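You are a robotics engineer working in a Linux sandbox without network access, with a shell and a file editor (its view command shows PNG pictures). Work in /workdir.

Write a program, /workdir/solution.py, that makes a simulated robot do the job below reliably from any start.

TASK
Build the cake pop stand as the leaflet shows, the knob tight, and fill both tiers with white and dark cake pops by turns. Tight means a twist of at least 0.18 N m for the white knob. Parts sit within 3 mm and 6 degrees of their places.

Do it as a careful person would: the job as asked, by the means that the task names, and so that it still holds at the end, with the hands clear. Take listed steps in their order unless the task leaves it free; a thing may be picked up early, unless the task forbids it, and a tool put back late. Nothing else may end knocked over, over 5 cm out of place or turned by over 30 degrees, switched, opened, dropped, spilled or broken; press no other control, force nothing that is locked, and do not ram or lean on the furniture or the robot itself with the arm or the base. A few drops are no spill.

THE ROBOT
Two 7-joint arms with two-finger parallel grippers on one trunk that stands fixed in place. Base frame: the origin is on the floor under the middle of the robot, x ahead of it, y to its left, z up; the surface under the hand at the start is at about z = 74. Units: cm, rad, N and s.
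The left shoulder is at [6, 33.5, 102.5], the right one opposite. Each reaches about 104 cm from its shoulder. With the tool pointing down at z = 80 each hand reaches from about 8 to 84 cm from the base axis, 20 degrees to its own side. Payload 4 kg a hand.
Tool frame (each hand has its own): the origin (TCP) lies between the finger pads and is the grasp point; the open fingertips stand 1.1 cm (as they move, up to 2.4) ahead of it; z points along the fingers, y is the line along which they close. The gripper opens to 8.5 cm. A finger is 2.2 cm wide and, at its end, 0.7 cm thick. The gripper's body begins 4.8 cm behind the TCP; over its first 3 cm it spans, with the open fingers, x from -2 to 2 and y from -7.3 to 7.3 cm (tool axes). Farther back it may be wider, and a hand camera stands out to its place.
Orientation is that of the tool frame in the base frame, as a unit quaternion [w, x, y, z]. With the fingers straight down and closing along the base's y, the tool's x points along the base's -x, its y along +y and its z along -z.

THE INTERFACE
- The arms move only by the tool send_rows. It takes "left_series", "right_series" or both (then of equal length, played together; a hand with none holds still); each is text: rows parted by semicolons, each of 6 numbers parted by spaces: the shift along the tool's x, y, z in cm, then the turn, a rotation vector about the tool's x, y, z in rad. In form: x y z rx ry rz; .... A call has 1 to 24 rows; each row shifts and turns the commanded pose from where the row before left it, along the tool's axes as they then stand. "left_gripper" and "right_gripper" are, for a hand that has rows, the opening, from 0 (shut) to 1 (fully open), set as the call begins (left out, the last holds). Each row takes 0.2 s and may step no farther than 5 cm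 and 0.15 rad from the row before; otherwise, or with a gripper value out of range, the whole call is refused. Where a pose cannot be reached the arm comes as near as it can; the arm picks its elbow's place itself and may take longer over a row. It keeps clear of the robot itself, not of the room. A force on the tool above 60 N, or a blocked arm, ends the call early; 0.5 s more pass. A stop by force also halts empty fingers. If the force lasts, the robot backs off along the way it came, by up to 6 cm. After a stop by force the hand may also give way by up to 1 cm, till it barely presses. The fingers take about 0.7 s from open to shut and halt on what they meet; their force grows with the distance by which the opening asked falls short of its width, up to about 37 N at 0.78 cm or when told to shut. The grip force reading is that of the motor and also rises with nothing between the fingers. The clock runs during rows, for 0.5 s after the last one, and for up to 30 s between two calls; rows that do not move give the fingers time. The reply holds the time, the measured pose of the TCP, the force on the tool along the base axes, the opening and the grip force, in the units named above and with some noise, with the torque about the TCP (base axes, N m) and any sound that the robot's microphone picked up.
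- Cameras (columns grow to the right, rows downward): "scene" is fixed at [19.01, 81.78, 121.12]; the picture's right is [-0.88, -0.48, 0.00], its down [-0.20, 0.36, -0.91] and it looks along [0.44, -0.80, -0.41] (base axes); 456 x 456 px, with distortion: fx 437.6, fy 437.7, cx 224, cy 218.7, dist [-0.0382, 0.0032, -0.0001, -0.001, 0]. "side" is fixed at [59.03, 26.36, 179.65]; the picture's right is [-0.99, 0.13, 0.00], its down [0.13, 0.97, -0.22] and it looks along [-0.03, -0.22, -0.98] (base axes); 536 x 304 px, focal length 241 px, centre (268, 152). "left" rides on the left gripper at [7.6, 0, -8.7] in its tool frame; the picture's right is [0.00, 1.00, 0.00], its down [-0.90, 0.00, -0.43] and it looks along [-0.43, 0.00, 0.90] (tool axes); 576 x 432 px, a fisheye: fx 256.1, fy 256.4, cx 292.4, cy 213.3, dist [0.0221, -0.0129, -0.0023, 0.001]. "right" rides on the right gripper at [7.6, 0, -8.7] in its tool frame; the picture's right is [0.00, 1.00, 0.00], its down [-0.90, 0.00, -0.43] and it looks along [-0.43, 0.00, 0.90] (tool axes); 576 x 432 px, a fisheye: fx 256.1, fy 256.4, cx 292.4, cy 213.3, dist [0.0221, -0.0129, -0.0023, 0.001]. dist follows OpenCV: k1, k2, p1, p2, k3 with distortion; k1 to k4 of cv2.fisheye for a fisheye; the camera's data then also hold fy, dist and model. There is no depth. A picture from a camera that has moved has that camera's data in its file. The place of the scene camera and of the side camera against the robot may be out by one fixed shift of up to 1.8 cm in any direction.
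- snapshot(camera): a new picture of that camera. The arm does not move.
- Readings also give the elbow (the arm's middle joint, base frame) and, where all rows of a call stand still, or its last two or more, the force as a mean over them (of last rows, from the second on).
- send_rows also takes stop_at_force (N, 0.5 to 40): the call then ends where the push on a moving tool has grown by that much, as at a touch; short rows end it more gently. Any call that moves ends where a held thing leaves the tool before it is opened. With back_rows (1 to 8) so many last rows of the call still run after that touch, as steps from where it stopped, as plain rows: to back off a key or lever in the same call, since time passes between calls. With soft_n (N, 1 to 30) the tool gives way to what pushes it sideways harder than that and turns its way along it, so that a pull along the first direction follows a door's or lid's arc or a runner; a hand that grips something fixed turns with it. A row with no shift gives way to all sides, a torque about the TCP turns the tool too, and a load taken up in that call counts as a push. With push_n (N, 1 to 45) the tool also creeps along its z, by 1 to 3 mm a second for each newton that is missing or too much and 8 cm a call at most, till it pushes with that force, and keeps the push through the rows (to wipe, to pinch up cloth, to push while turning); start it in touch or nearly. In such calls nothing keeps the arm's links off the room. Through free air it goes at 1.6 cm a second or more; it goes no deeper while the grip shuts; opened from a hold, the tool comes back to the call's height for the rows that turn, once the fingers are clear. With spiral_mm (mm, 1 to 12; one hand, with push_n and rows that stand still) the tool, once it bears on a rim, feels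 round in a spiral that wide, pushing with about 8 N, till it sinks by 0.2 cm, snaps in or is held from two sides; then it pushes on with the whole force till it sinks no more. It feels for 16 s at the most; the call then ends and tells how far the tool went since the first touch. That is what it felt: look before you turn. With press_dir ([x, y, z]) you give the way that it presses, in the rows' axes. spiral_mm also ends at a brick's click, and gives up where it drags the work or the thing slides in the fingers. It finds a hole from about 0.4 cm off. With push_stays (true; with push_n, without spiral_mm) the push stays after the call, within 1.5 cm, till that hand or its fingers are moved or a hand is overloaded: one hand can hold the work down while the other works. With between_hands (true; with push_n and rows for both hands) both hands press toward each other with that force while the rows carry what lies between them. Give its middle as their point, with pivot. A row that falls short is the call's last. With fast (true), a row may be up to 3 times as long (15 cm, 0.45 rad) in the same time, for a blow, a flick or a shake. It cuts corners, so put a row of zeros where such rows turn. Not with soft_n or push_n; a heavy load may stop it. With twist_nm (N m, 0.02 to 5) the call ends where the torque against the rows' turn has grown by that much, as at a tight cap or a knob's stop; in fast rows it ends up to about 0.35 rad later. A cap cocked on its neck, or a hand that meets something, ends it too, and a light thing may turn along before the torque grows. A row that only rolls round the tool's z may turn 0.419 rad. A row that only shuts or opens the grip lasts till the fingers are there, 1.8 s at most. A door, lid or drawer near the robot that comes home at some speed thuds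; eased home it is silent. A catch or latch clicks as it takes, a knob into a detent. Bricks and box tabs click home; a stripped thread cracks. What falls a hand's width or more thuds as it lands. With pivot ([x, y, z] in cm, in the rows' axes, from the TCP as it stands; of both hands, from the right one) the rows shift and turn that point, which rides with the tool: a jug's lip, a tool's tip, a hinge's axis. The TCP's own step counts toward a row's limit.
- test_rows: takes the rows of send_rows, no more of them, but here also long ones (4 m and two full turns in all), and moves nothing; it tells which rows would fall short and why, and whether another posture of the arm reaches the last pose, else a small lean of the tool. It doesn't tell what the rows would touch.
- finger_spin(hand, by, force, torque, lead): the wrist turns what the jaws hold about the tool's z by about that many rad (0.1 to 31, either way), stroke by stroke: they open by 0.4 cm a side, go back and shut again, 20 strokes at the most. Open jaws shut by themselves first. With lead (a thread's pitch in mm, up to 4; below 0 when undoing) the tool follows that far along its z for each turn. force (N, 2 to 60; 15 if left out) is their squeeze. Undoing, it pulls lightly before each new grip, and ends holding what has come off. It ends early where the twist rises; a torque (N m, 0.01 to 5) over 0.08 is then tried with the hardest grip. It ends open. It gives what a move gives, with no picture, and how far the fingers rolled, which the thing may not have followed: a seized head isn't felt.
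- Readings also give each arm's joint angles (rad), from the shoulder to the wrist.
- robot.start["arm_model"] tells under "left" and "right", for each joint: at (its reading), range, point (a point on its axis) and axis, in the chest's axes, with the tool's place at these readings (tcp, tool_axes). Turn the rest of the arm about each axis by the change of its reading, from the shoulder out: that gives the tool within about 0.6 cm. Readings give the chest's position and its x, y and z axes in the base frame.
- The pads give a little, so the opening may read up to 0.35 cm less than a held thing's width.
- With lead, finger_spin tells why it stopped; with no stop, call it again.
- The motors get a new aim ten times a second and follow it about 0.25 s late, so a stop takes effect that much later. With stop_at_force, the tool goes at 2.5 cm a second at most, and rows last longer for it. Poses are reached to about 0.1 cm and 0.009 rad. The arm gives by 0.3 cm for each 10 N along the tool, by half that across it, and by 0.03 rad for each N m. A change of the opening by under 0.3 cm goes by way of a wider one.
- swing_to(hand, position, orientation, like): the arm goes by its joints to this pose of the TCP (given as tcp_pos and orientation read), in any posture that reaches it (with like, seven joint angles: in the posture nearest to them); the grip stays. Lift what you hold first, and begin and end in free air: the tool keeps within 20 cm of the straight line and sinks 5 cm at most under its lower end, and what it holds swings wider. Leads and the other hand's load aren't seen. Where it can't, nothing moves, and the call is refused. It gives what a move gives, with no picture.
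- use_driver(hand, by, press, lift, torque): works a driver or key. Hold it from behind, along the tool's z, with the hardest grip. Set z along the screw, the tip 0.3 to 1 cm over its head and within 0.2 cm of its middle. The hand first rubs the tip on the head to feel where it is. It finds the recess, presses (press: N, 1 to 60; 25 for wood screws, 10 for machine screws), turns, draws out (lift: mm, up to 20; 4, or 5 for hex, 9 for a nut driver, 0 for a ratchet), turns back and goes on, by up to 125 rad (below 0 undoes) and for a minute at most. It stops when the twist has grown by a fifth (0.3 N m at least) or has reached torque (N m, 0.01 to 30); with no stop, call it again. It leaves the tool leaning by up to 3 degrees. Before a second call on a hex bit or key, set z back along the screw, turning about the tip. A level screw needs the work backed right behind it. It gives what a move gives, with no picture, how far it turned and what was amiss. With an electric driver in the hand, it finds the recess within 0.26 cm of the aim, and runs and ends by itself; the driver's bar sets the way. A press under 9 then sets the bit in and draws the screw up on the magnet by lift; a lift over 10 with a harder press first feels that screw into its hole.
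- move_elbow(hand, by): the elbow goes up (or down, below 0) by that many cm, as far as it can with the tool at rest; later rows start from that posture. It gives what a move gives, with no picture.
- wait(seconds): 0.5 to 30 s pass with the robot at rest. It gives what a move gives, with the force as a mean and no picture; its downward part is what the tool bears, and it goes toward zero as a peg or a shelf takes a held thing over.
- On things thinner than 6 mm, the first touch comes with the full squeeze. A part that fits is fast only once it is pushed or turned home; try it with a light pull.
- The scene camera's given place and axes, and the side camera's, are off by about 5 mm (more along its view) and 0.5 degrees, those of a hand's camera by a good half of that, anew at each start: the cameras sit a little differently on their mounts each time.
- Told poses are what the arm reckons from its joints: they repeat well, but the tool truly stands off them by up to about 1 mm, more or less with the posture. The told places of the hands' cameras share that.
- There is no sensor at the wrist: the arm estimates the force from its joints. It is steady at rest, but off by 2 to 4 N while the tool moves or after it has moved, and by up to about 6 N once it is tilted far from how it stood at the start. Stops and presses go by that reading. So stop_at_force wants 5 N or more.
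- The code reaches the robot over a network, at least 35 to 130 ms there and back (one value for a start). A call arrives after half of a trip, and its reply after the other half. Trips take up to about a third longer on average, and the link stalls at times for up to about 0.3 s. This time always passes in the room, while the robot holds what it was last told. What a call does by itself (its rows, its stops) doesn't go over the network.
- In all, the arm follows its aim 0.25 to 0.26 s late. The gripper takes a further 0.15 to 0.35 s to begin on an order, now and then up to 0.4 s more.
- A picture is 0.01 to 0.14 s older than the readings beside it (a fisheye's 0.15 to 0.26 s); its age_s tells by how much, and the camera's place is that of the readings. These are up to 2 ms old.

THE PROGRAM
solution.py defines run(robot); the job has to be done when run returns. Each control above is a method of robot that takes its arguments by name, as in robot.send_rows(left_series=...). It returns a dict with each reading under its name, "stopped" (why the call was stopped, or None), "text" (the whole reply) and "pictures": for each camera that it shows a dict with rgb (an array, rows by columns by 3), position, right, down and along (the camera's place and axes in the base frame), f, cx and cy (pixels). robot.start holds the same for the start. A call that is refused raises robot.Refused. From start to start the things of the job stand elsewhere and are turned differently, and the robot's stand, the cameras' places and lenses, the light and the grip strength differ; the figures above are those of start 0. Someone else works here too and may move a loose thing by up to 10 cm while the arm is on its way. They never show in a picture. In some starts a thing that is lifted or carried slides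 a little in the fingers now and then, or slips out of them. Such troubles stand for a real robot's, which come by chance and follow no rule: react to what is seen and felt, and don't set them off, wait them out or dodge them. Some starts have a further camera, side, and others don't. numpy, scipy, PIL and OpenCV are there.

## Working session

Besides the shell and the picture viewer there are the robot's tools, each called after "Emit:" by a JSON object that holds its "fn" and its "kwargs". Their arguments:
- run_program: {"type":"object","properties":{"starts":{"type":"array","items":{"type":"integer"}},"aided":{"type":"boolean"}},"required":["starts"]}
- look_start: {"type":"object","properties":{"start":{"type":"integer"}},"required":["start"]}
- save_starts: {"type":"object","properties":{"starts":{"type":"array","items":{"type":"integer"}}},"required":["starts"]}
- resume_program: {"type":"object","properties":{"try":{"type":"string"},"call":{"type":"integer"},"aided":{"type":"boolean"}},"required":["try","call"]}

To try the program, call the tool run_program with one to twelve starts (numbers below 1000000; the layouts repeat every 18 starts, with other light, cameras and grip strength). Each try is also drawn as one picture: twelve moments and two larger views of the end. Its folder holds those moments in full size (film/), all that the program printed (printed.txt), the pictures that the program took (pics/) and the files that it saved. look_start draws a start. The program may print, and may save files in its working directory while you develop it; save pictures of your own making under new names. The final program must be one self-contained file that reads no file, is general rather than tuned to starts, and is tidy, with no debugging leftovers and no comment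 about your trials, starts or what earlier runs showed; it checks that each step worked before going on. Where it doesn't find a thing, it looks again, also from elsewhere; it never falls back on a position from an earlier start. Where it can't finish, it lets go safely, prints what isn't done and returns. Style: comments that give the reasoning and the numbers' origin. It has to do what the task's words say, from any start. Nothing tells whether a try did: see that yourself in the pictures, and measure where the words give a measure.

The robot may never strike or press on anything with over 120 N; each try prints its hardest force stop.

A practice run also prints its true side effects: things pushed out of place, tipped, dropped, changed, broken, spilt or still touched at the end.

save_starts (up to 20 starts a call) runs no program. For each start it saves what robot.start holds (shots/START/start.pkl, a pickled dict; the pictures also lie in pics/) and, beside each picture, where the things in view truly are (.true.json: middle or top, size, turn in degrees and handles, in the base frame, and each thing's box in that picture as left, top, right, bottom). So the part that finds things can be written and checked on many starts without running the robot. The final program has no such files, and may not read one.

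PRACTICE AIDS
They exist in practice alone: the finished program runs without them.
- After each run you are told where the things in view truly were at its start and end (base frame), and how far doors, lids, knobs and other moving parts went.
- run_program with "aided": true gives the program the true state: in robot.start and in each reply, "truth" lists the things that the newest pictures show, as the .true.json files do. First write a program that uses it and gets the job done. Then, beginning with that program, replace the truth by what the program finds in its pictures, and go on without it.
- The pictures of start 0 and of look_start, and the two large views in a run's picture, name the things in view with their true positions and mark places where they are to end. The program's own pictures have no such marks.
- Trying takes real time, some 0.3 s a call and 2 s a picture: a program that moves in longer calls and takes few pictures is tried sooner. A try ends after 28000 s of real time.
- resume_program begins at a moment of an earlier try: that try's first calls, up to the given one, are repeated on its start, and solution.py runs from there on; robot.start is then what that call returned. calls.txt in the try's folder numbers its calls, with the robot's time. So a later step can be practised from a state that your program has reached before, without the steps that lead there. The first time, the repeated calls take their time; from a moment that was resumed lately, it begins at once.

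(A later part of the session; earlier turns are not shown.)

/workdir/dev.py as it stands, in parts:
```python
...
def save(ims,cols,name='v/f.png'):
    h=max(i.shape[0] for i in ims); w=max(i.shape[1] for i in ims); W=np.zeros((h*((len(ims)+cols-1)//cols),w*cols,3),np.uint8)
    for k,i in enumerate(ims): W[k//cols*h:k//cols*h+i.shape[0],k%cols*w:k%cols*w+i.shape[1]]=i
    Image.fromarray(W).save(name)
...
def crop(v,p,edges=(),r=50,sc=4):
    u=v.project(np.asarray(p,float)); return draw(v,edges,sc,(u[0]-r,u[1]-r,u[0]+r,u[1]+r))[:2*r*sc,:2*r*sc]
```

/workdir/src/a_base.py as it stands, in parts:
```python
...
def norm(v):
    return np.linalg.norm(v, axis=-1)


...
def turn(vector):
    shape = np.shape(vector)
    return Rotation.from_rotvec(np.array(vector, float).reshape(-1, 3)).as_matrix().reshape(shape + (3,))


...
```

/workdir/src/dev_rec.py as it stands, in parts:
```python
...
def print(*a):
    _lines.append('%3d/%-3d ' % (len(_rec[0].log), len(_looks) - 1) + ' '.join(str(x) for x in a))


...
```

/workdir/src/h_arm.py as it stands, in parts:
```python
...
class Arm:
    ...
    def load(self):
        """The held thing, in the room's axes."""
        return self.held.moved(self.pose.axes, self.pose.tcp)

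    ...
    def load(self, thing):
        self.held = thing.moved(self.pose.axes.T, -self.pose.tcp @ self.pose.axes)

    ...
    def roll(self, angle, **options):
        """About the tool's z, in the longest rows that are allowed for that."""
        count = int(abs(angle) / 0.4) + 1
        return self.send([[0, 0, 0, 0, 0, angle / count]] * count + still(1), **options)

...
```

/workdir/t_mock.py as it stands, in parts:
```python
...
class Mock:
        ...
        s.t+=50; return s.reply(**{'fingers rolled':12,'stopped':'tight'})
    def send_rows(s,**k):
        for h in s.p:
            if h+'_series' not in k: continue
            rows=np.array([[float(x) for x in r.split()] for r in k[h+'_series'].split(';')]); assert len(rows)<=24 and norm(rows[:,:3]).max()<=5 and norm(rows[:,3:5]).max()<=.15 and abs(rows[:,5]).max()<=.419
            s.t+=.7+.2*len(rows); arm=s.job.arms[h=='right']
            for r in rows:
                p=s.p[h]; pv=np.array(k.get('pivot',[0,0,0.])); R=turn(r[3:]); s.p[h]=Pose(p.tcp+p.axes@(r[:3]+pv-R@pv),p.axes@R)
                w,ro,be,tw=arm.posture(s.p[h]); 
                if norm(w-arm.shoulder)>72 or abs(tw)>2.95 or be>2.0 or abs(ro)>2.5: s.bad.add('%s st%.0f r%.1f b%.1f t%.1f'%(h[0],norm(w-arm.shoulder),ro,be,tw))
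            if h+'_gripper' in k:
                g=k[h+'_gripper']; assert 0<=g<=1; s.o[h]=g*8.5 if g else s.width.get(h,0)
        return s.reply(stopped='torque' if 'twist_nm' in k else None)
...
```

```bash
cd /workdir; for s in 117 120 121 123 114; do echo $s $(grep -n finger_spin runs/023_start$s/calls.txt | tr '\n' ';'); done; awk 'NR>=205 && NR<=340' runs/023_start121/calls.txt | tr '\n' ';' | sed 's/send_rows/r/g; s/ s / /g' | cut -c1-2500
```

```text
117 159:159 350.9 s finger_spin;160:160 409.4 s finger_spin;161:161 476.2 s finger_spin;
120 143:143 325.6 s finger_spin;144:144 383.7 s finger_spin;145:145 450.3 s finger_spin;
121 142:142 311.7 s finger_spin;143:143 370.1 s finger_spin;144:144 430.9 s finger_spin;145:145 463.9 s finger_spin;
123 163:163 380.4 s finger_spin;164:164 438.1 s finger_spin;165:165 504.2 s finger_spin;
114 176:176 413.6 s finger_spin;177:177 472.6 s finger_spin;178:178 551.1 s finger_spin;
205 541.0 r;206 542.5 r;207 543.9 r;208 544.9 r;209 545.8 r;210 546.8 r;211 547.8 r;212 549.3 r;213 551.0 r;214 552.5 r;215 553.5 r;216 554.5 r;217 555.4 r;218 556.4 r;219 557.9 r;220 559.7 r;221 561.2 r;222 562.2 r;223 563.2 r;224 564.1 r;225 565.1 r;226 566.6 r;227 568.4 r;228 569.7 r;229 570.7 r;230 571.7 r;231 572.6 r;232 573.6 r;233 574.9 r;234 576.5 r;235 578.1 r;236 579.2 r;237 580.1 r;238 581.1 r;239 582.1 r;240 583.6 r;241 585.4 r;242 586.7 r;243 587.7 r;244 588.6 r;245 589.6 r;246 590.6 r;247 592.1 r;248 593.8 r;249 595.3 r;250 596.3 r;251 597.2 r;252 598.2 r;253 599.2 r;254 600.5 r;255 602.3 r;256 603.6 r;257 604.6 r;258 605.5 r;259 606.5 r;260 608.2 r;261 609.8 r;262 611.3 r;263 613.0 r;264 615.0 r;265 618.3 r;266 621.5 r;267 629.2 r;268 632.6 r;269 636.8 r;270 638.2 r;271 638.3 snapshot;272 639.7 r;273 641.8 r;274 641.9 snapshot;275 643.1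 r;276 644.6 r;277 646.1 r;278 648.5 r;279 654.0 r;280 655.2 r;281 655.2 snapshot;282 656.7 r;283 658.0 r;284 661.2 r;285 661.2 snapshot;286 662.7 r;287 664.2 r;288 668.2 r;289 669.4 r;290 671.4 r;291 671.4 snapshot;292 679.0 r;293 679.7 r;294 680.9 r;295 681.0 snapshot;296 682.3 r;297 684.6 r;298 684.7 snapshot;299 685.9 r;300 687.4 r;301 689.5 r;302 691.8 r;303 695.8 r;304 695.8 snapshot;305 697.2 r;306 698.4 r;307 701.5 r;308 701.5 snapshot;309 703.0 r;310 704.5 r;311 708.7 r;312 710.0 r;313 712.0 r;314 712.0 snapshot;315 718.1 r;316 719.5 r;317 719.5 snapshot;318 720.9 r;319 723.1 r;320 723.1 snapshot;321 724.3 r;322 725.6 r;323 727.2 r;324 729.5 r;325 735.1 r;326 737.3 r;327 737.3 snapshot;328 738.8 r;329 739.9 r;330 743.1 r;331 743.1 snapshot;332 744.5 r;333 746.1 r;334 750.1 r;335 751.5 r;336 753.2 r;337 753.3 snapshot;338 760.0 r;339 761.2 r;340 761.2 snapshot;
```

```bash
cd /workdir; ls runs/023_start121/pics | sed -n '1,6p;60,70p' | tr '\n' ' '; cat runs/023_start121/pics/$(ls runs/023_start121/pics | grep json | sed -n 30p) | tr -d ' \n' | cut -c1-600; echo; awk 'NR>=108 && NR<=147' runs/023_start121/calls.txt | tr '\n' ';' | sed 's/send_rows/r/g; s/ s / /g'; echo; ls -d runs/01[3-9]* | tr '\n' ' ' | sed 's/runs\///g'
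```

```text
000_left.json 000_left.png 000_right.json 000_right.png 000_scene.json 000_scene.png 105_left.png 108_left.json 108_left.png 115_left.json 115_left.png 117_left.json 117_left.png 124_left.json 124_left.png 128_left.json 128_left.png {"position":[67.31,47.14,91.96],"right":[0.8659,-0.5001,0.0013],"down":[-0.4521,-0.7817,0.4295],"along":[-0.2138,-0.3725,-0.903],"f":256.1,"cx":292.4,"cy":213.3,"fy":256.4,"dist":[0.0221,-0.0129,-0.0023,0.001],"model":"fisheye","age_s":0.23}

108 202.5 snapshot;109 203.7 r;110 205.1 r;111 206.6 r;112 208.4 r;113 212.8 r;114 212.9 snapshot;115 214.5 r;116 220.8 r;117 224.4 r;118 226.7 r;119 228.8 r;120 230.6 r;121 233.1 r;122 233.1 snapshot;123 234.7 r;124 234.7 snapshot;125 236.0 r;126 237.5 r;127 241.6 r;128 243.4 r;129 245.6 r;130 247.5 r;131 247.5 snapshot;132 253.1 r;133 253.8 r;134 255.2 r;135 255.2 snapshot;136 256.6 r;137 258.8 r;138 258.8 snapshot;139 260.0 r;140 261.4 r;141 262.3 r;142 311.7 finger_spin;143 370.1 finger_spin;144 430.9 finger_spin;145 463.9 finger_spin;146 465.3 r;147 466.9 r;
013_start0 014_start0 015_start61 015_start62 015_start65 016_start62 017_start63 017_start64 017_start66 017_start67 017_start68 017_start69 017_start70 017_start71 017_start72 017_start73 017_start74 017_start75 018_start63 018_start64 018_start68 018_start72 019_start76 019_start77 019_start78 019_start79 019_start80 019_start81 019_start82 019_start83 019_start84 019_start85 019_start86 019_start87 
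```

```bash
cd /workdir; export OMP_NUM_THREADS=1; cat > t_knob2.py <<'EOF'
"""Aided runs: how well start yaw + tool turn predicts the knob's yaw at engagement; true angle at the end; grip."""
import pickle,sys,glob,os,numpy as np
from scipy.spatial.transform import Rotation
def R(r,h): return Rotation.from_quat(np.roll(r[h+'_orientation'],-1))
for run in sorted(glob.glob('runs/0*')):
    if not os.path.exists(run+'/log.pkl'): continue
    L=pickle.load(open(run+'/log.pkl','rb')); cur={}; hist=[]; 
    for i,(n,k,r) in enumerate(L):
        if not isinstance(r,dict): hist.append(None); continue
        for t in r.get('truth') or []:
            for key in('knob','foot'):
                if key in t['name']: cur[key]=t
        hist.append(dict(cur))
    if 'knob' not in cur: continue
    w=[i for i,(n,k,r) in enumerate(L) if 'pivot' in k and 'push_n' in k]
    sp=[i for i,(n,k,r) in enumerate(L) if n=='finger_spin']
    if not w or not sp: continue
    w=[i for i in w if i<sp[0]]
    if not w: continue
    w=w[-1]; h='left' if 'left_series' in L[w][1] else 'right'
    g=[i for i in range(w) if L[i][1].get(h+'_gripper')==0][-1]
    grip=L[g][2][h+'_grasp_force']
    rot=np.degrees((R(L[w-1][2],h)*R(L[g][2],h).inv()).as_rotvec())
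    k0,k1=hist[g-1]['knob'],hist[w-1]['knob']
    wr=lambda a:(a+180)%360-180
    y0=k1['yaw']-hist[w-1]['foot']['yaw']
    ang=lambda i:2160+wr(y0-(hist[i]['knob']['yaw']-hist[i]['foot']['yaw']))
    print(run[5:],'grip %.0f'%grip,'pred err %.0f'%wr(k1['yaw']-k0['yaw']-rot[2]),'foot turn %.0f'%wr(hist[w-1]['foot']['yaw']-hist[1]['foot']['yaw']),'after spin',ang(sp[-1]),'end',ang(len(L)-1),'tilt0',k0['tilt'])
EOF
python3 t_knob2.py
```

```text
015_start61 grip 22 pred err 0 foot turn -1 after spin 2178.0 end 2178.0 tilt0 0
015_start62 grip 44 pred err -1 foot turn 0 after spin 2174.0 end 2175.0 tilt0 0
015_start65 grip 20 pred err 2 foot turn -3 after spin 2183.0 end 2183.0 tilt0 0
017_start63 grip 27 pred err 0 foot turn -3 after spin 2175.0 end 2177.0 tilt0 0
017_start64 grip 27 pred err 1 foot turn 1 after spin 2180.0 end 2180.0 tilt0 0
017_start66 grip 27 pred err -0 foot turn 0 after spin 2175.0 end 2176.0 tilt0 0
017_start67 grip 25 pred err 1 foot turn 1 after spin 2171.0 end 2173.0 tilt0 0
017_start69 grip 20 pred err 0 foot turn 0 after spin 2173.0 end 2173.0 tilt0 0
017_start70 grip 22 pred err 1 foot turn 1 after spin 2172.0 end 2176.0 tilt0 0
017_start71 grip 20 pred err -0 foot turn 0 after spin 2168.0 end 2172.0 tilt0 0
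017_start72 grip 26 pred err -0 foot turn 0 after spin 2170.0 end 2180.0 tilt0 0
017_start73 grip 28 pred err -0 foot turn 0 after spin 2173.0 end 2175.0 tilt0 0
017_start74 grip 25 pred err -1 foot turn 0 after spin 2172.0 end 2178.0 tilt0 0
017_start75 grip 24 pred err 0 foot turn -1 after spin 2171.0 end 2173.0 tilt0 0
018_start63 grip 27 pred err 0 foot turn 0 after spin 2173.0 end 2184.0 tilt0 0
018_start64 grip 27 pred err 1 foot turn -2 after spin 2174.0 end 2185.0 tilt0 0
018_start68 grip 20 pred err -1 foot turn 0 after spin 2168.0 end 2176.0 tilt0 0
018_start72 grip 26 pred err -0 foot turn 0 after spin 2171.0 end 2182.0 tilt0 0
021_start102 grip 38 pred err -0 foot turn -1 after spin 2175.0 end 2182.0 tilt0 0
021_start103 grip 28 pred err -0 foot turn -1 after spin 2170.0 end 2178.0 tilt0 0
021_start104 grip 24 pred err -1 foot turn 0 after spin 2172.0 end 2177.0 tilt0 0
021_start105 grip 42 pred err -0 foot turn 0 after spin 2175.0 end 2188.0 tilt0 0
021_start106 grip 42 pred err 0 foot turn 0 after spin 2181.0 end 2189.0 tilt0 0
021_start109 grip 38 pred err 0 foot turn 0 after spin 2174.0 end 2183.0 tilt0 0
021_start111 grip 42 pred err -0 foot turn 1 after spin 2174.0 end 2190.0 tilt0 0
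```

```bash
cd /workdir; export OMP_NUM_THREADS=1; cat > t_knob3.py <<'EOF'
"""Unaided tries: the knob's true angle on the thread, from the reported yaws and the tool's turn."""
import glob,json,sys,numpy as np
from scipy.spatial.transform import Rotation as Ro
CA=Ro.from_rotvec([0,-0.4443,0]).as_matrix()@Ro.from_rotvec([0,0,np.pi/2]).as_matrix()
wr=lambda a:(a+180)%360-180
def angle(run,xy,k0,f0,k1,f1):
    calls=[l.split() for l in open(f'runs/{run}/calls.txt')]
    first=[i for i,c in enumerate(calls) if c[3]=='finger_spin'][0]
    n=sum(c[3]=='snapshot' for c in calls[:first])
    pics=sorted((p for p in glob.glob(f'runs/{run}/pics/*.json') if '/000_' not in p),key=lambda p:int(p.split('/')[-1].split('_')[0]))[:n]
    T=[]
    for p in pics:
        j=json.load(open(p)); A=np.array([j['right'],j['down'],j['along']]).T@CA.T
        T.append((np.array(j['position'])-A@[7.6,0,-8.7],Ro.from_matrix(A)))
    g=[i for i,(p,_) in enumerate(T) if np.linalg.norm(p[:2]-xy)<4 and p[2]<85][-1]
    rot=np.degrees((T[-4][1]*T[g][1].inv()).as_rotvec())
    a=2160+wr(k0+rot[2]-f0-(k1-f1))
    print(run,'pictures between',len(T)-4-g,'tilt %.0f'%np.hypot(*rot[:2]),'angle %.0f'%a,'twist %.2f'%(0.0133*(a-2155)))
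if __name__=='__main__':
  for s,*v in [(112,(75.9,32.8),158,-99,101,-102),(113,(68.4,23.0),-90,-95,-153,-112),(114,(73.6,21.7),149,-94,50,-95),(115,(75.5,44.2),57,-98,-15,-98),
    (116,(74.2,36.8),44,-92,-90,-91),(117,(73.4,33.0),-90,-98,180,-98),(118,(64.9,38.5),-90,-90,-158,-91),(119,(72.8,31.2),-80,-95,-167,-96),
    (120,(75.0,40.4),9,-87,-22,-88),(121,(74.6,40.6),-164,-90,132,-89),(122,(68.3,25.7),-84,-90,-177,-91),(123,(67.8,18.3),-99,-92,166,-102)]:
    angle('023_start%d'%s,*v)
EOF
python3 t_knob3.py
```

```text
023_start112 pictures between 3 tilt 0 angle 2175 twist 0.26
023_start113 pictures between 3 tilt 0 angle 2184 twist 0.39
023_start114 pictures between 3 tilt 0 angle 2180 twist 0.33
023_start115 pictures between 3 tilt 0 angle 2179 twist 0.32
023_start116 pictures between 3 tilt 0 angle 2189 twist 0.45
023_start117 pictures between 3 tilt 0 angle 2182 twist 0.36
023_start118 pictures between 3 tilt 0 angle 2183 twist 0.38
023_start119 pictures between 3 tilt 0 angle 2178 twist 0.31
023_start120 pictures between 3 tilt 1 angle 2178 twist 0.30
023_start121 pictures between 3 tilt 0 angle 2180 twist 0.33
023_start122 pictures between 3 tilt 0 angle 2178 twist 0.30
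023_start123 pictures between 7 tilt 0 angle 2273 twist 1.57
```

```bash
cd /workdir; export OMP_NUM_THREADS=1; python3 - <<'EOF'
import glob,json,numpy as np,pickle,os
from t_knob3 import *
np.set_printoptions(precision=1,suppress=True)
run='023_start123'
calls=[l.split() for l in open(f'runs/{run}/calls.txt')]
first=[i for i,c in enumerate(calls) if c[3]=='finger_spin'][0]
sn=[c[0] for c in calls[:first] if c[3]=='snapshot']
pics=sorted((p for p in glob.glob(f'runs/{run}/pics/*.json') if '/000_' not in p),key=lambda p:int(p.split('/')[-1].split('_')[0]))[:len(sn)]
for c,p in list(zip(sn,pics))[-13:]:
    j=json.load(open(p)); A=np.array([j['right'],j['down'],j['along']]).T@CA.T
    print(c,p[-14:],np.array(j['position'])-A@[7.6,0,-8.7],'yaw %.0f'%np.degrees(np.arctan2(A[1,0],A[0,0])),'lean %.0f'%np.degrees(np.arccos(-A[2,2])))
for run in '015_start62 021_start102 021_start105 021_start109 021_start111 021_start103 021_start104 018_start68 017_start71 017_start69 018_start63'.split():
    L=pickle.load(open(f'runs/{run}/log.pkl','rb'))
    n,k,r=[x for x in L if x[0]=='finger_spin'][-1]
    print(run,k.get('torque'),k.get('force'),'|',' '.join(l for l in r['text'].split('\n') if not l.startswith(('left','right','t:','chest')))[:170])
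EOF
```

```text
105 129_right.json [55.3  1.2 92. ] yaw 12 lean 0
109 /133_left.json [68.  18.4 83.8] yaw 15 lean nan
112 /137_left.json [67.9 18.3 79.1] yaw 15 lean 1
118 /144_left.json [ 44.1 -14.   86.6] yaw -60 lean 1
123 /149_left.json [ 44.1 -13.9  81.3] yaw -60 lean nan
128 155_right.json [ 44.2 -14.2  82.8] yaw 30 lean 1
131 158_right.json [ 44.  -14.   78.4] yaw 30 lean nan
137 165_right.json [55.3  1.2 91.8] yaw 42 lean nan
144 173_right.json [55.2  1.2 91.8] yaw 43 lean nan
146 175_right.json [55.1  1.2 91.3] yaw 43 lean 1
153 183_right.json [55.2  1.2 94.5] yaw -92 lean nan
156 186_right.json [55.2  1.1 96.1] yaw 30 lean nan
159 189_right.json [55.1  1.2 91.6] yaw 30 lean 1
015_start62 0.3 20 | fingers rolled: 11.31 strokes: 6 stopped: the twist at the wrist rose to the torque asked for
021_start102 0.3 20 | fingers rolled: 11.327 strokes: 6 stopped: the twist at the wrist rose to the torque asked for
021_start105 0.3 20 | fingers rolled: 11.397 strokes: 7 stopped: the twist at the wrist rose to the torque asked for
021_start109 0.3 20 | fingers rolled: 11.327 strokes: 6 stopped: the twist at the wrist rose to the torque asked for
021_start111 0.3 20 | fingers rolled: 11.327 strokes: 6 stopped: the twist at the wrist rose to the torque asked for
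021_start103 0.3 20 | fingers rolled: 11.327 strokes: 6 stopped: the twist at the wrist rose to the torque asked for
021_start104 0.3 20 | fingers rolled: 6.929 strokes: 7
018_start68 0.3 20 | fingers rolled: 11.292 strokes: 6 stopped: it turns too hard, or the strokes slip, at about 0.27 N m
017_start71 0.3 20 | fingers rolled: 11.292 strokes: 6 stopped: it turns too hard, or the strokes slip, at about 0.28 N m
017_start69 0.3 20 | fingers rolled: 11.502 strokes: 7 stopped: the twist at the wrist rose to the torque asked for
018_start63 0.3 20 | fingers rolled: 11.31 strokes: 6 stopped: the twist at the wrist rose to the torque asked for<stdin>:11: RuntimeWarning: invalid value encountered in arccos
```

```bash
cd /workdir; cat > t_end.py <<'EOF'
import re,sys,numpy as np
def check(name,foot,pops):
    fx,fy,fyaw=foot; out=[]
    for z,n in ((86.7,4),(80.3,6)):
        ring=sorted((((np.degrees(np.arctan2(y-fy,x-fx))-fyaw-90+15)%360-15,c,np.hypot(x-fx,y-fy)) for c,x,y,h in pops if abs(h-z)<.15))
        cs=''.join(c for _,c,_ in ring); out.append('%s %s r %.1f-%.1f'%(cs,'ok' if len(cs)==n and 'ww' not in cs+cs and 'dd' not in cs+cs else 'BAD',min(r for *_,r in ring),max(r for *_,r in ring)))
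    print(name,*out,sep=' | ')
D={112:((65.2,15.4,-102),'w63.7,8.1,80.3 d58.0,13.2,80.3 w59.7,20.6,80.3 d68.6,17.7,86.7 w67.5,12.1,86.7 d62.3,13.5,86.7 w63.3,18.4,86.7 d71.1,10.5,80.3 w72.6,17.6,80.3 d66.6,22.7,80.3'),
113:((59.4,4.6,-112),'w66.9,5.9,80.3 d62.3,11.5,80.3 w56.7,-2.4,80.3 d63.2,6.0,86.7 w60.7,1.1,86.7 d63.9,-1.4,80.3 w58.0,8.4,86.7 d51.8,3.9,80.3 w54.7,10.7,80.3 d55.8,3.3,86.7'),
114:((62.5,.2,-95),'w65.0,-3.0,86.7 d63.1,7.6,80.3 w60.2,2.8,86.7 d59.8,-2.0,86.7 w69.8,3.3,80.3 d65.6,2.8,86.7 w61.6,-7.3,80.3 d55.8,-3.0,80.3 w56.5,4.6,80.3 d68.7,-4.3,80.3'),
115:((63.6,21.3,-98),'w65.8,18.7,86.7 d64.8,28.7,80.3 w62.7,14.0,80.3 d66.8,23.9,86.7 w61.5,24.2,86.7 d69.6,16.8,80.3 w70.8,24.3,80.3 d56.8,18.5,80.3 w57.8,25.9,80.3 d60.7,19.3,86.7'),
116:((62.6,21.8,-91),'w62.7,14.2,80.3 d60.0,19.1,86.7 w65.6,19.0,86.7 d65.6,24.7,86.7 w60.4,24.4,86.7 d62.9,29.2,80.3 w69.7,25.5,80.3 d56.0,18.4,80.3 w56.2,25.5,80.3 d69.5,17.7,80.3'),
117:((62.4,16.1,-98),'w60.2,18.9,86.7 d59.7,13.8,86.7 w56.4,20.6,80.3 d65.4,18.5,86.7 w64.7,12.8,86.7 d55.5,13.4,80.3 w69.5,19.1,80.3 d68.7,11.6,80.3 w61.4,8.8,80.3 d63.4,23.4,80.3'),
118:((60.6,19.6,-91),'w60.4,12.1,80.3 d60.7,27.2,80.3 w63.2,16.6,86.7 d63.1,22.2,86.7 w58.0,22.4,86.7 d57.8,17.0,86.7 w67.4,23.1,80.3 d67.4,15.9,80.3 w54.2,23.4,80.3 d54.1,16.1,80.3'),
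119:((62.7,11.1,-96),'w64.8,8.2,86.7 d55.9,7.8,80.3 w60.6,14.0,86.7 d66.0,13.5,86.7 w69.7,14.0,80.3 d63.5,18.5,80.3 w61.9,3.7,80.3 d59.4,8.9,86.7 w56.7,15.4,80.3 d68.8,6.8,80.3'),
120:((59.5,16.3,-88),'w52.6,19.9,80.3 d56.9,13.7,86.7 w62.7,13.7,86.7 d62.1,19.1,86.7 w56.9,18.6,86.7 d53.1,12.0,80.3 w66.2,20.6,80.3 d59.2,23.7,80.3 w59.9,8.4,80.3 d66.3,13.0,80.3'),
121:((61.9,21.5,-89),'w64.8,18.6,86.7 d61.6,29.0,80.3 w59.4,23.9,86.7 d64.7,24.3,86.7 w62.0,14.1,80.3 d68.8,17.9,80.3 w68.7,25.4,80.3 d55.5,17.5,80.3 w55.3,25.0,80.3 d59.4,19.0,86.7'),
122:((54.7,5.7,-91),'w54.7,-1.7,80.3 d54.9,13.2,80.3 w48.2,9.5,80.3 d51.9,3.1,86.7 w57.6,3.1,86.7 d57.4,8.6,86.7 w52.2,8.7,86.7 d61.2,2.0,80.3 w61.4,9.2,80.3 d48.2,2.0,80.3'),
123:((53.9,1.1,-102),'w56.1,-2.1,86.7 d46.8,-1.3,80.3 w48.3,6.6,80.3 d57.4,3.2,86.7 w52.1,4.4,86.7 d50.8,-0.7,86.7 w52.4,-6.4,80.3 d59.8,-4.1,80.3 w61.0,3.6,80.3 d55.8,8.6,80.3')}
if __name__=='__main__':
    for s,(f,p) in D.items(): check(s,f,[(t[0],*map(float,t[1:].split(','))) for t in p.split()])
EOF
python3 t_end.py
```

```text
112 | dwdw ok r 3.5-4.1 | wdwdwd ok r 7.4-7.7
113 | dwdw ok r 3.7-4.0 | wdwdwd ok r 7.5-7.7
114 | dwdw ok r 3.5-4.1 | wdwdwd ok r 7.4-7.9
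115 | dwdw ok r 3.4-4.1 | wdwdwd ok r 7.4-7.8
116 | dwdw ok r 3.4-4.2 | wdwdwd ok r 7.4-8.0
117 | dwdw ok r 3.5-4.0 | wdwdwd ok r 7.4-7.7
118 | dwdw ok r 3.6-4.0 | wdwdwd ok r 7.4-7.7
119 | dwdw ok r 3.6-4.1 | wdwdwd ok r 7.4-7.6
120 | dwdw ok r 3.5-4.1 | wdwdwd ok r 7.4-8.0
121 | dwdw ok r 3.5-4.1 | wdwdwd ok r 7.4-7.8
122 | dwdw ok r 3.8-4.0 | wdwdwd ok r 7.4-7.6
123 | dwdw ok r 3.6-4.1 | wdwdwd ok r 7.5-7.9
```

View /workdir/runs/023_start113/film.png

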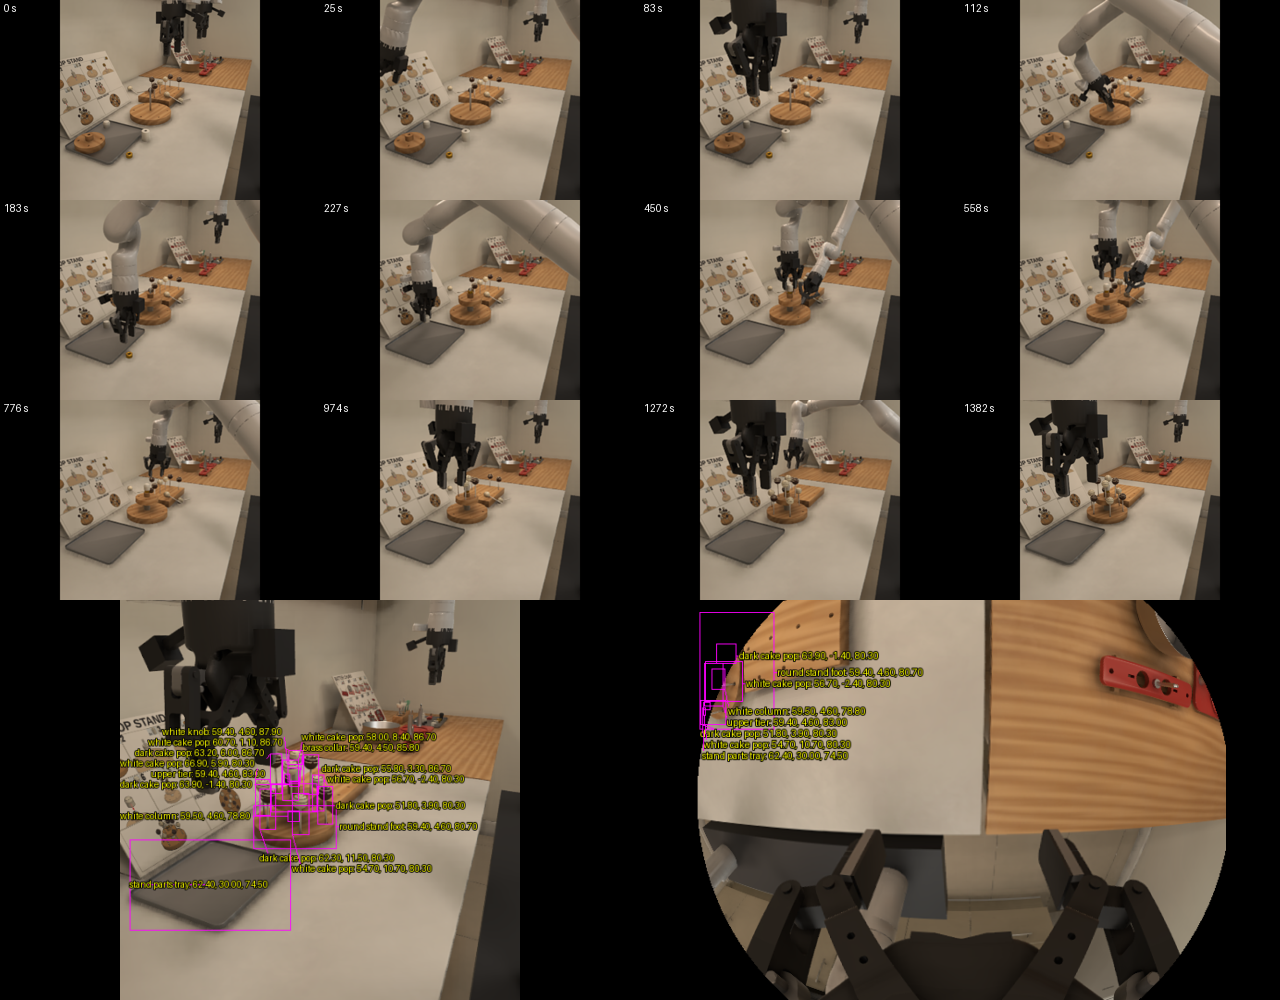

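```bash
cd /workdir; export OMP_NUM_THREADS=1; cat > t_pics.py <<'EOF'
"""Lists a try's snapshots (no recorder needed): call, file, TCP, lean; surveys are folded."""
import glob,json,sys,numpy as np
from t_knob3 import CA
def pics(run):
    calls=[l.split() for l in open(f'runs/{run}/calls.txt')]
    sn=[(int(c[0]),float(c[1])) for c in calls if c[3]=='snapshot']
    ps=sorted((p for p in glob.glob(f'runs/{run}/pics/*.json') if '/000_' not in p),key=lambda p:int(p.split('/')[-1].split('_')[0]))
    out=[]
    for (c,t),p in zip(sn,ps):
        j=json.load(open(p)); A=np.array([j['right'],j['down'],j['along']]).T@CA.T
        out.append((c,t,p[:-5],np.array(j['position'])-A@[7.6,0,-8.7],A))
    return out
if __name__=='__main__':
    lo,hi=(int(sys.argv[2]),int(sys.argv[3])) if len(sys.argv)>2 else (0,9999)
    s=''
    for c,t,p,tcp,A in pics(sys.argv[1]):
        if not lo<=c<=hi: continue
        if tcp[2]>96.5 and abs(A[1,0])<.02 and A[0,0]>0: s+='.'; continue
        s+=' [%d %s %.0f,%.0f,%.0f L%.0f]'%(c,p.split('/')[-1][:-3].rstrip('ri').rstrip('_'),*tcp,np.degrees(np.arccos(min(1,-A[2,2]))))
    print(s)
EOF
python3 t_pics.py 023_start116 330 660; echo; python3 t_pics.py 023_start120 420 700; echo;  python3 t_pics.py 023_start123 270 810
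```

```text
 [332 374_l 59,20,94 L10] [338 380_l 60,20,96 L9] [342 384_l 66,-6,90 L24] [345 388_l 67,-7,87 L25] [352 395_l 70,26,89 L27] [356 399_l 69,27,87 L25] [362 405_l 70,28,89 L26] [366 409_l 71,2,91 L26] [369 413_l 73,2,86 L26] [376 420_l 69,17,89 L25] [380 424_l 70,18,87 L25] [386 430_l 69,15,89 L25] [390 435_l 66,-12,90 L30] [393 438_l 67,-14,86 L30] [400 445_l 63,30,89 L31] [404 449_l 62,30,87 L30] [410 455_l 63,32,89 L30] [414 459_l 51,9,82 L27] [417 463_l 51,7,78 L27] [424 470_l 62,13,89 L54] [428 474_l 63,12,87 L54] [434 480_l 60,10,87 L55] [437 483_l 82,-0,83 L31] [440 487_l 84,-2,79 L31] [448 495_l 56,27,89 L65] [452 499_l 55,27,87 L64] [461 508_l 55,27,87 L65] [470 518_l 55,26,87 L66]................ [516 565_l 48,10,87 L26] [521 570_l 49,12,81 L25] [524 573_l 49,14,81 L40] [527 576_l 49,11,78 L40] [535 585_l 56,27,89 L42] [539 589_l 55,26,87 L42] [545 595_l 54,29,88 L41] [550 600 72,-5,91 L23] [553 603 73,-5,87 L22] [560 611 56,17,89 L21] [562 613 56,18,89 L22] [564 615 56,18,89 L22] [568 619 55,17,88 L22] [574 625 55,16,89 L22]................ [616 668_l 55,11,83 L59]................

 [421 466_l 59,5,88 L35] [424 469_l 74,-10,82 L28] [427 472_l 76,-10,78 L29] [434 480_l 59,25,89 L54] [438 484_l 58,25,87 L53] [444 490_l 59,28,87 L53] [448 494 63,-22,91 L23] [451 497 63,-21,87 L23] [457 503 53,12,89 L22] [461 508 52,11,87 L25] [475 522 52,11,87 L21] [492 540 52,11,86 L21]................ [536 585 54,-41,86 L60] [540 589 55,-37,84 L60] [543 592 57,-38,82 L39] [546 595 55,-40,78 L39] [554 604 51,12,89 L42] [558 608 52,11,87 L43] [564 614 49,12,88 L42] [568 618 51,-3,83 L0]................ [611 662 51,-3,83 L1] [614 665 51,-3,78 L0] [620 672 53,-30,87 L10] [625 677 54,-31,82 L11] [629 681 55,-38,82 L40] [632 684 54,-35,78 L40] [639 691 51,20,89 L42] [643 695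 51,19,87 L41] [649 701 49,20,88 L40]................

 [291 330 62,-34,91 L10] [294 333 62,-35,87 L10] [301 341 58,4,96 L11]................ [339 381 50,-1,96 L11] [343 385 51,-2,94 L11] [349 391 50,-1,96 L11] [352 394 62,-15,91 L10] [355 397 62,-15,87 L10] [361 403 57,3,96 L9] [365 408 57,4,94 L11] [371 414 56,3,96 L10] [374 417 56,-18,91 L0] [377 420 56,-17,87 L1] [383 426 56,-2,96 L2] [387 430 55,-3,94 L2] [393 437 56,-2,96 L1] [396 440 62,-21,91 L1] [399 443 62,-21,87 L1] [406 450 52,4,96 L1] [410 454 51,4,94 L1] [416 461 52,4,96 L1] [421 466_l 61,-24,90 L35] [424 469_l 62,-27,86 L35] [430 475_l 62,4,89 L36] [432 477_l 61,4,90 L33] [434 479_l 61,5,91 L32] [438 484_l 62,4,88 L32]................ [477 524_l 48,5,91 L31] [481 528_l 47,6,87 L32] [488 535_l 46,4,91 L32]................ [530 578_l 48,12,85 L47] [533 582_l 48,8,81 L47]................ [575 625 44,8,86 L33] [578 628 46,7,82 L33] [585 635 45,-17,87 L24] [590 640 43,-16,81 L24]................ [630 681 69,-34,91 L24] [633 684 69,-33,87 L24] [640 691 62,3,89 L24] [644 695 61,2,87 L23] [650 702 62,1,89 L24] [653 705 69,-26,91 L14] [656 708 69,-25,87 L15] [662 714 60,-5,89 L15] [666 718 61,-4,88 L15] [672 724 61,-5,89 L15] [677 729_l 71,-6,82 L39] [680 732_l 71,-9,78 L39] [687 740_l 56,10,89 L46] [691 744_l 57,9,87 L45] [697 750_l 56,13,88 L44] [701 754 39,-10,82 L27] [704 757 40,-12,78 L27] [711 764 53,-8,89 L54] [715 768 54,-7,87 L54] [721 774 53,-11,87 L54] [725 779 53,-21,83 L16] [728 782 51,-22,78 L16] [735 789 47,7,89 L66] [739 793 48,8,87 L65] [745 799 45,10,87 L65] [749 803 54,-45,81 L40] [752 806 53,-42,78 L39] [759 813 46,-1,89 L42] [763 817 45,-2,87 L42] [769 824 43,1,88 L42]................
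```

```bash
cd /workdir; cat > sheet.py <<'EOF'
import sys,glob
from PIL import Image,ImageDraw
def sheet(items,out,cols=4,crop=(96,40,496,400),scale=1.0):
    w,h=int((crop[2]-crop[0])*scale),int((crop[3]-crop[1])*scale)
    S=Image.new('RGB',(w*cols,h*((len(items)+cols-1)//cols)))
    for i,(run,n) in enumerate(items):
        f=glob.glob(f'runs/{run}/pics/{n:03d}_*.png')[0]
        im=Image.open(f).crop(crop).resize((w,h),Image.LANCZOS); ImageDraw.Draw(im).text((4,4),f'{run[-3:]} {n}',fill=(255,255,0)); S.paste(im,(i%cols*w,i//cols*h))
    S.save(out)
if __name__=='__main__':
    sheet([(sys.argv[1],int(n)) for n in sys.argv[2:]],'v/sheet.png')
EOF
python3 - <<'EOF'
from sheet import *
sheet([('023_start116',n) for n in (487,495,499,508,518,565)]+[('023_start120',n) for n in (497,503,508,522,540,585)],'v/sheet.png')
EOF
```

```text
(no output)
```

View /workdir/v/sheet.png

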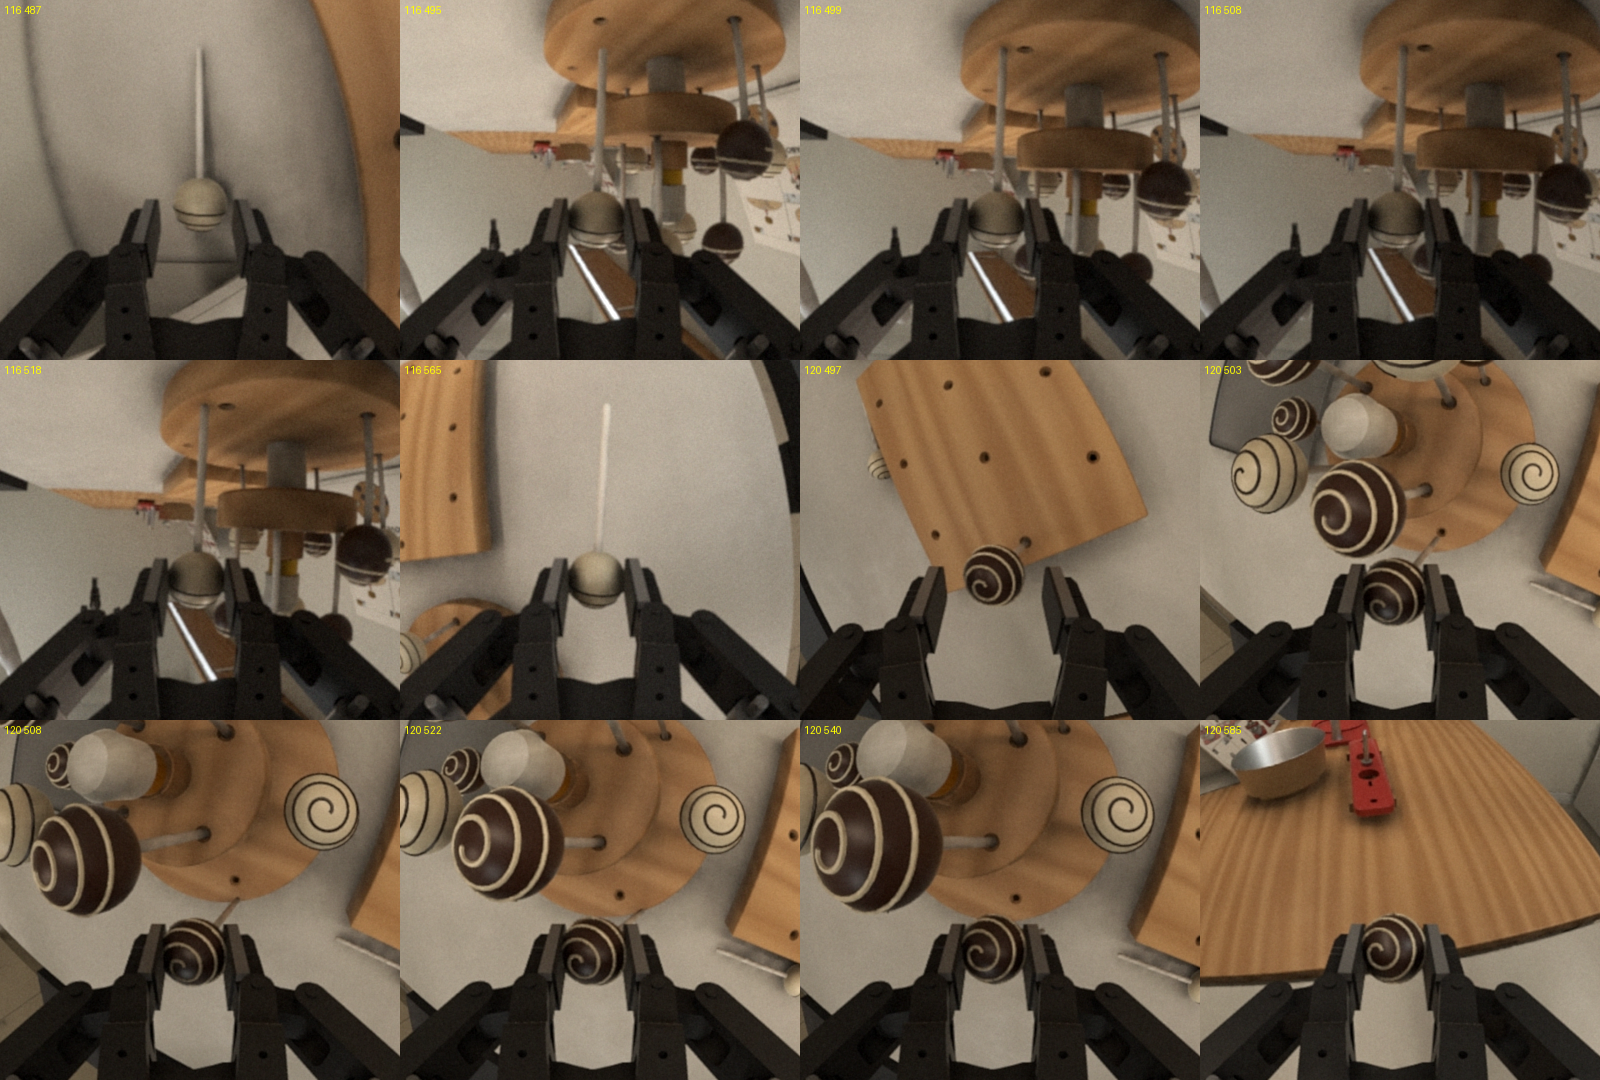

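```bash
cd /workdir; export OMP_NUM_THREADS=1; python3 - <<'EOF'
import glob
for s in range(112,124):
    calls=[l.split() for l in open(f'runs/023_start{s}/calls.txt')]
    out=[]; n=None
    for i,c in enumerate(calls):
        if c[3]=='finger_spin': n=i; out.append('spin')
        elif c[3]=='snapshot' and n: out.append(str(i-n)); n=None
    print(s,' '.join(out))
EOF
python3 - <<'EOF'
import pickle,numpy as np
for run in '021_start102 021_start103 021_start104 021_start105 021_start106 021_start109 021_start111 018_start63 018_start64 018_start68 018_start72'.split():
    L=pickle.load(open(f'/workdir/runs/{run}/log.pkl','rb')); foot=None; out=[]; on=False; k0=0; strokes=0
    for i,(n,k,r) in enumerate(L):
        if not isinstance(r,dict): continue
        for t in r.get('truth') or []:
            if 'foot' in t['name']: foot=t['yaw']
        if 'pivot' in k and not on: on=True; f0=foot
        if on and n=='finger_spin': out.append('S%d'%(foot-f0))
        h='left' if 'left_series' in k else 'right'
        if on and k.get(h+'_series','').startswith('0.00000 0.00000 0.00000 0.00000 0.00000 -0.30000') and k[h+'_series'].count('-0.30000')==4: out.append('%d'%(foot-f0))
    print(run,' '.join(out))
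EOF
```

```text
112 spin spin spin 70
113 spin spin spin 81 spin 73
114 spin spin spin 83
115 spin spin spin 74
116 spin spin spin 70
117 spin spin spin 127
118 spin spin spin 88
119 spin spin spin 74
120 spin spin spin 117
121 spin spin spin spin 126
122 spin spin spin spin 69
123 spin spin spin 126
021_start102 S0 S0 S0
021_start103 S0 S0 S0
021_start104 S0 S0 S0 S-1
021_start105 S-1 S-3 S-9
021_start106 S0 S0 S0 S-18
021_start109 S-1 S-1 S-1
021_start111 S-2 S-4 S-5
018_start63 S0 S0 S0
018_start64 S1 S1 S1
018_start68 S-1 S-1 S-1
018_start72 S0 S0 S0
```

```bash
cd /workdir; export OMP_NUM_THREADS=1; python3 - <<'EOF'
import pickle,numpy as np
np.set_printoptions(precision=1,suppress=True)
from scipy.spatial.transform import Rotation as Ro
for run in '021_start102 021_start103 021_start104 021_start105 021_start106 021_start109 021_start111 018_start63 018_start64 018_start68 018_start72'.split():
    L=pickle.load(open(f'/workdir/runs/{run}/log.pkl','rb')); foot=None; out=[]; on=False; info=''
    for i,(n,k,r) in enumerate(L):
        if not isinstance(r,dict): continue
        for t in r.get('truth') or []:
            if 'foot' in t['name']: foot=t['yaw']; c=np.array(t['centre'])
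        if k.get('push_stays'): hh='left' if 'left_series' in k else 'right'; A=Ro.from_quat(np.roll(r[hh+'_orientation'],-1)).as_matrix(); tip=np.array(r[hh+'_tcp_pos'])+2.4*A[:,2]; info='%s r %.1f lean %.0f ytilt %.2f F %s'%(hh,np.hypot(*(tip-c)[:2]),np.degrees(np.arccos(-A[2,2])),A[2,1],np.array(r[hh+'_wrist_force'])); 
        if 'pivot' in k and not on: on=True; f0=foot
        if on and n=='finger_spin': out.append('S%d(%.0f)'%(foot-f0,r[hh+'_wrist_force'][2]))
        h='left' if 'left_series' in k else 'right'
        s=k.get(h+'_series','')
        if on and s.startswith('0.00000 0.00000 0.00000 0.00000 0.00000 -0.') and -1.25<sum(float(x.split()[5]) for x in s.split(';'))<-1.15: out.append('%d'%(foot-f0))
    print(run[-3:],info,' '.join(out))
EOF
```

```text
102 right r 7.5 lean 46 ytilt 0.01 F [-3.3 -4.4 24.9] S0(24) S0(25) S0(25) 0 0 0 0 0 0 0
103 right r 7.6 lean 47 ytilt 0.01 F [-2.7 -3.3 24.6] S0(23) S0(24) S0(24) 0 0 0 0 0 0 0
104 right r 7.5 lean 46 ytilt -0.00 F [-2.7 -5.6 24.6] S0(25) S0(24) S0(25) S-1(26) -1 -1 -1 -1 -1 -1 -1 -1 -1 -1 -1 -1 -1 -1 -1
105 left r 7.5 lean 46 ytilt 0.00 F [-6.9  5.5 26.1] S-1(25) S-3(26) S-9(24) -9 -9 -9 -8 -8 -9 -10 -9 -9
106 left r 7.7 lean 46 ytilt 0.01 F [-8.   2.4 26.1] S0(23) S0(26) S0(25) 0 0 0 -5 -12 -15 S-18(24) -18 -18 -18 -19 -20 -20 -20 -20 -20 -20 -20 -20 -20 -20 -20
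109 right r 7.5 lean 46 ytilt 0.01 F [-7.1 -7.8 25.8] S-1(24) S-1(24) S-1(25) -1 -1 -1 -4 -4 -4 -4
111 left r 7.6 lean 46 ytilt 0.01 F [-5.4  5.6 24.9] S-2(24) S-4(25) S-5(26) -5 -5 -5 -8 -9 -11 -11 -11 -12 -12 -13 -13 -11 -12 -14
t63 right r 7.6 lean 46 ytilt 0.00 F [-6.7 -6.9 25. ] S0(25) S0(23) S0(25) 0 0 0 0 0 0 0 0 0 0 0 0 0 -1 -1
t64 right r 7.6 lean 46 ytilt 0.01 F [-6.4 -5.1 24.9] S1(25) S1(25) S1(25) 1 1 1 0 -2 -2 -2 -1 -1 -1 -1 -1 -1 -1 -1
t68 right r 7.6 lean 46 ytilt -0.00 F [-4.8 -6.5 25. ] S-1(25) S-1(25) S-1(26) -1 -1 -1 -1 -1 -1 -1 -1 -1 -1 -1 -1 -1 -1 -1
t72 right r 7.5 lean 46 ytilt 0.00 F [-8.6 -5.1 25.5] S0(24) S0(25) S0(24) 0 0 0 -1 -1 -1 -1 -1 -1 -1 -1 -1 -1 -1 -1
```

```bash
cd /workdir; python3 - <<'EOF'
from sheet import *
sheet([('023_start123',n) for n in (469,475,477,479,484,524,528,535,578,582,628,640)],'v/sheet.png',scale=.85)
EOF
```

```text
(no output)
```

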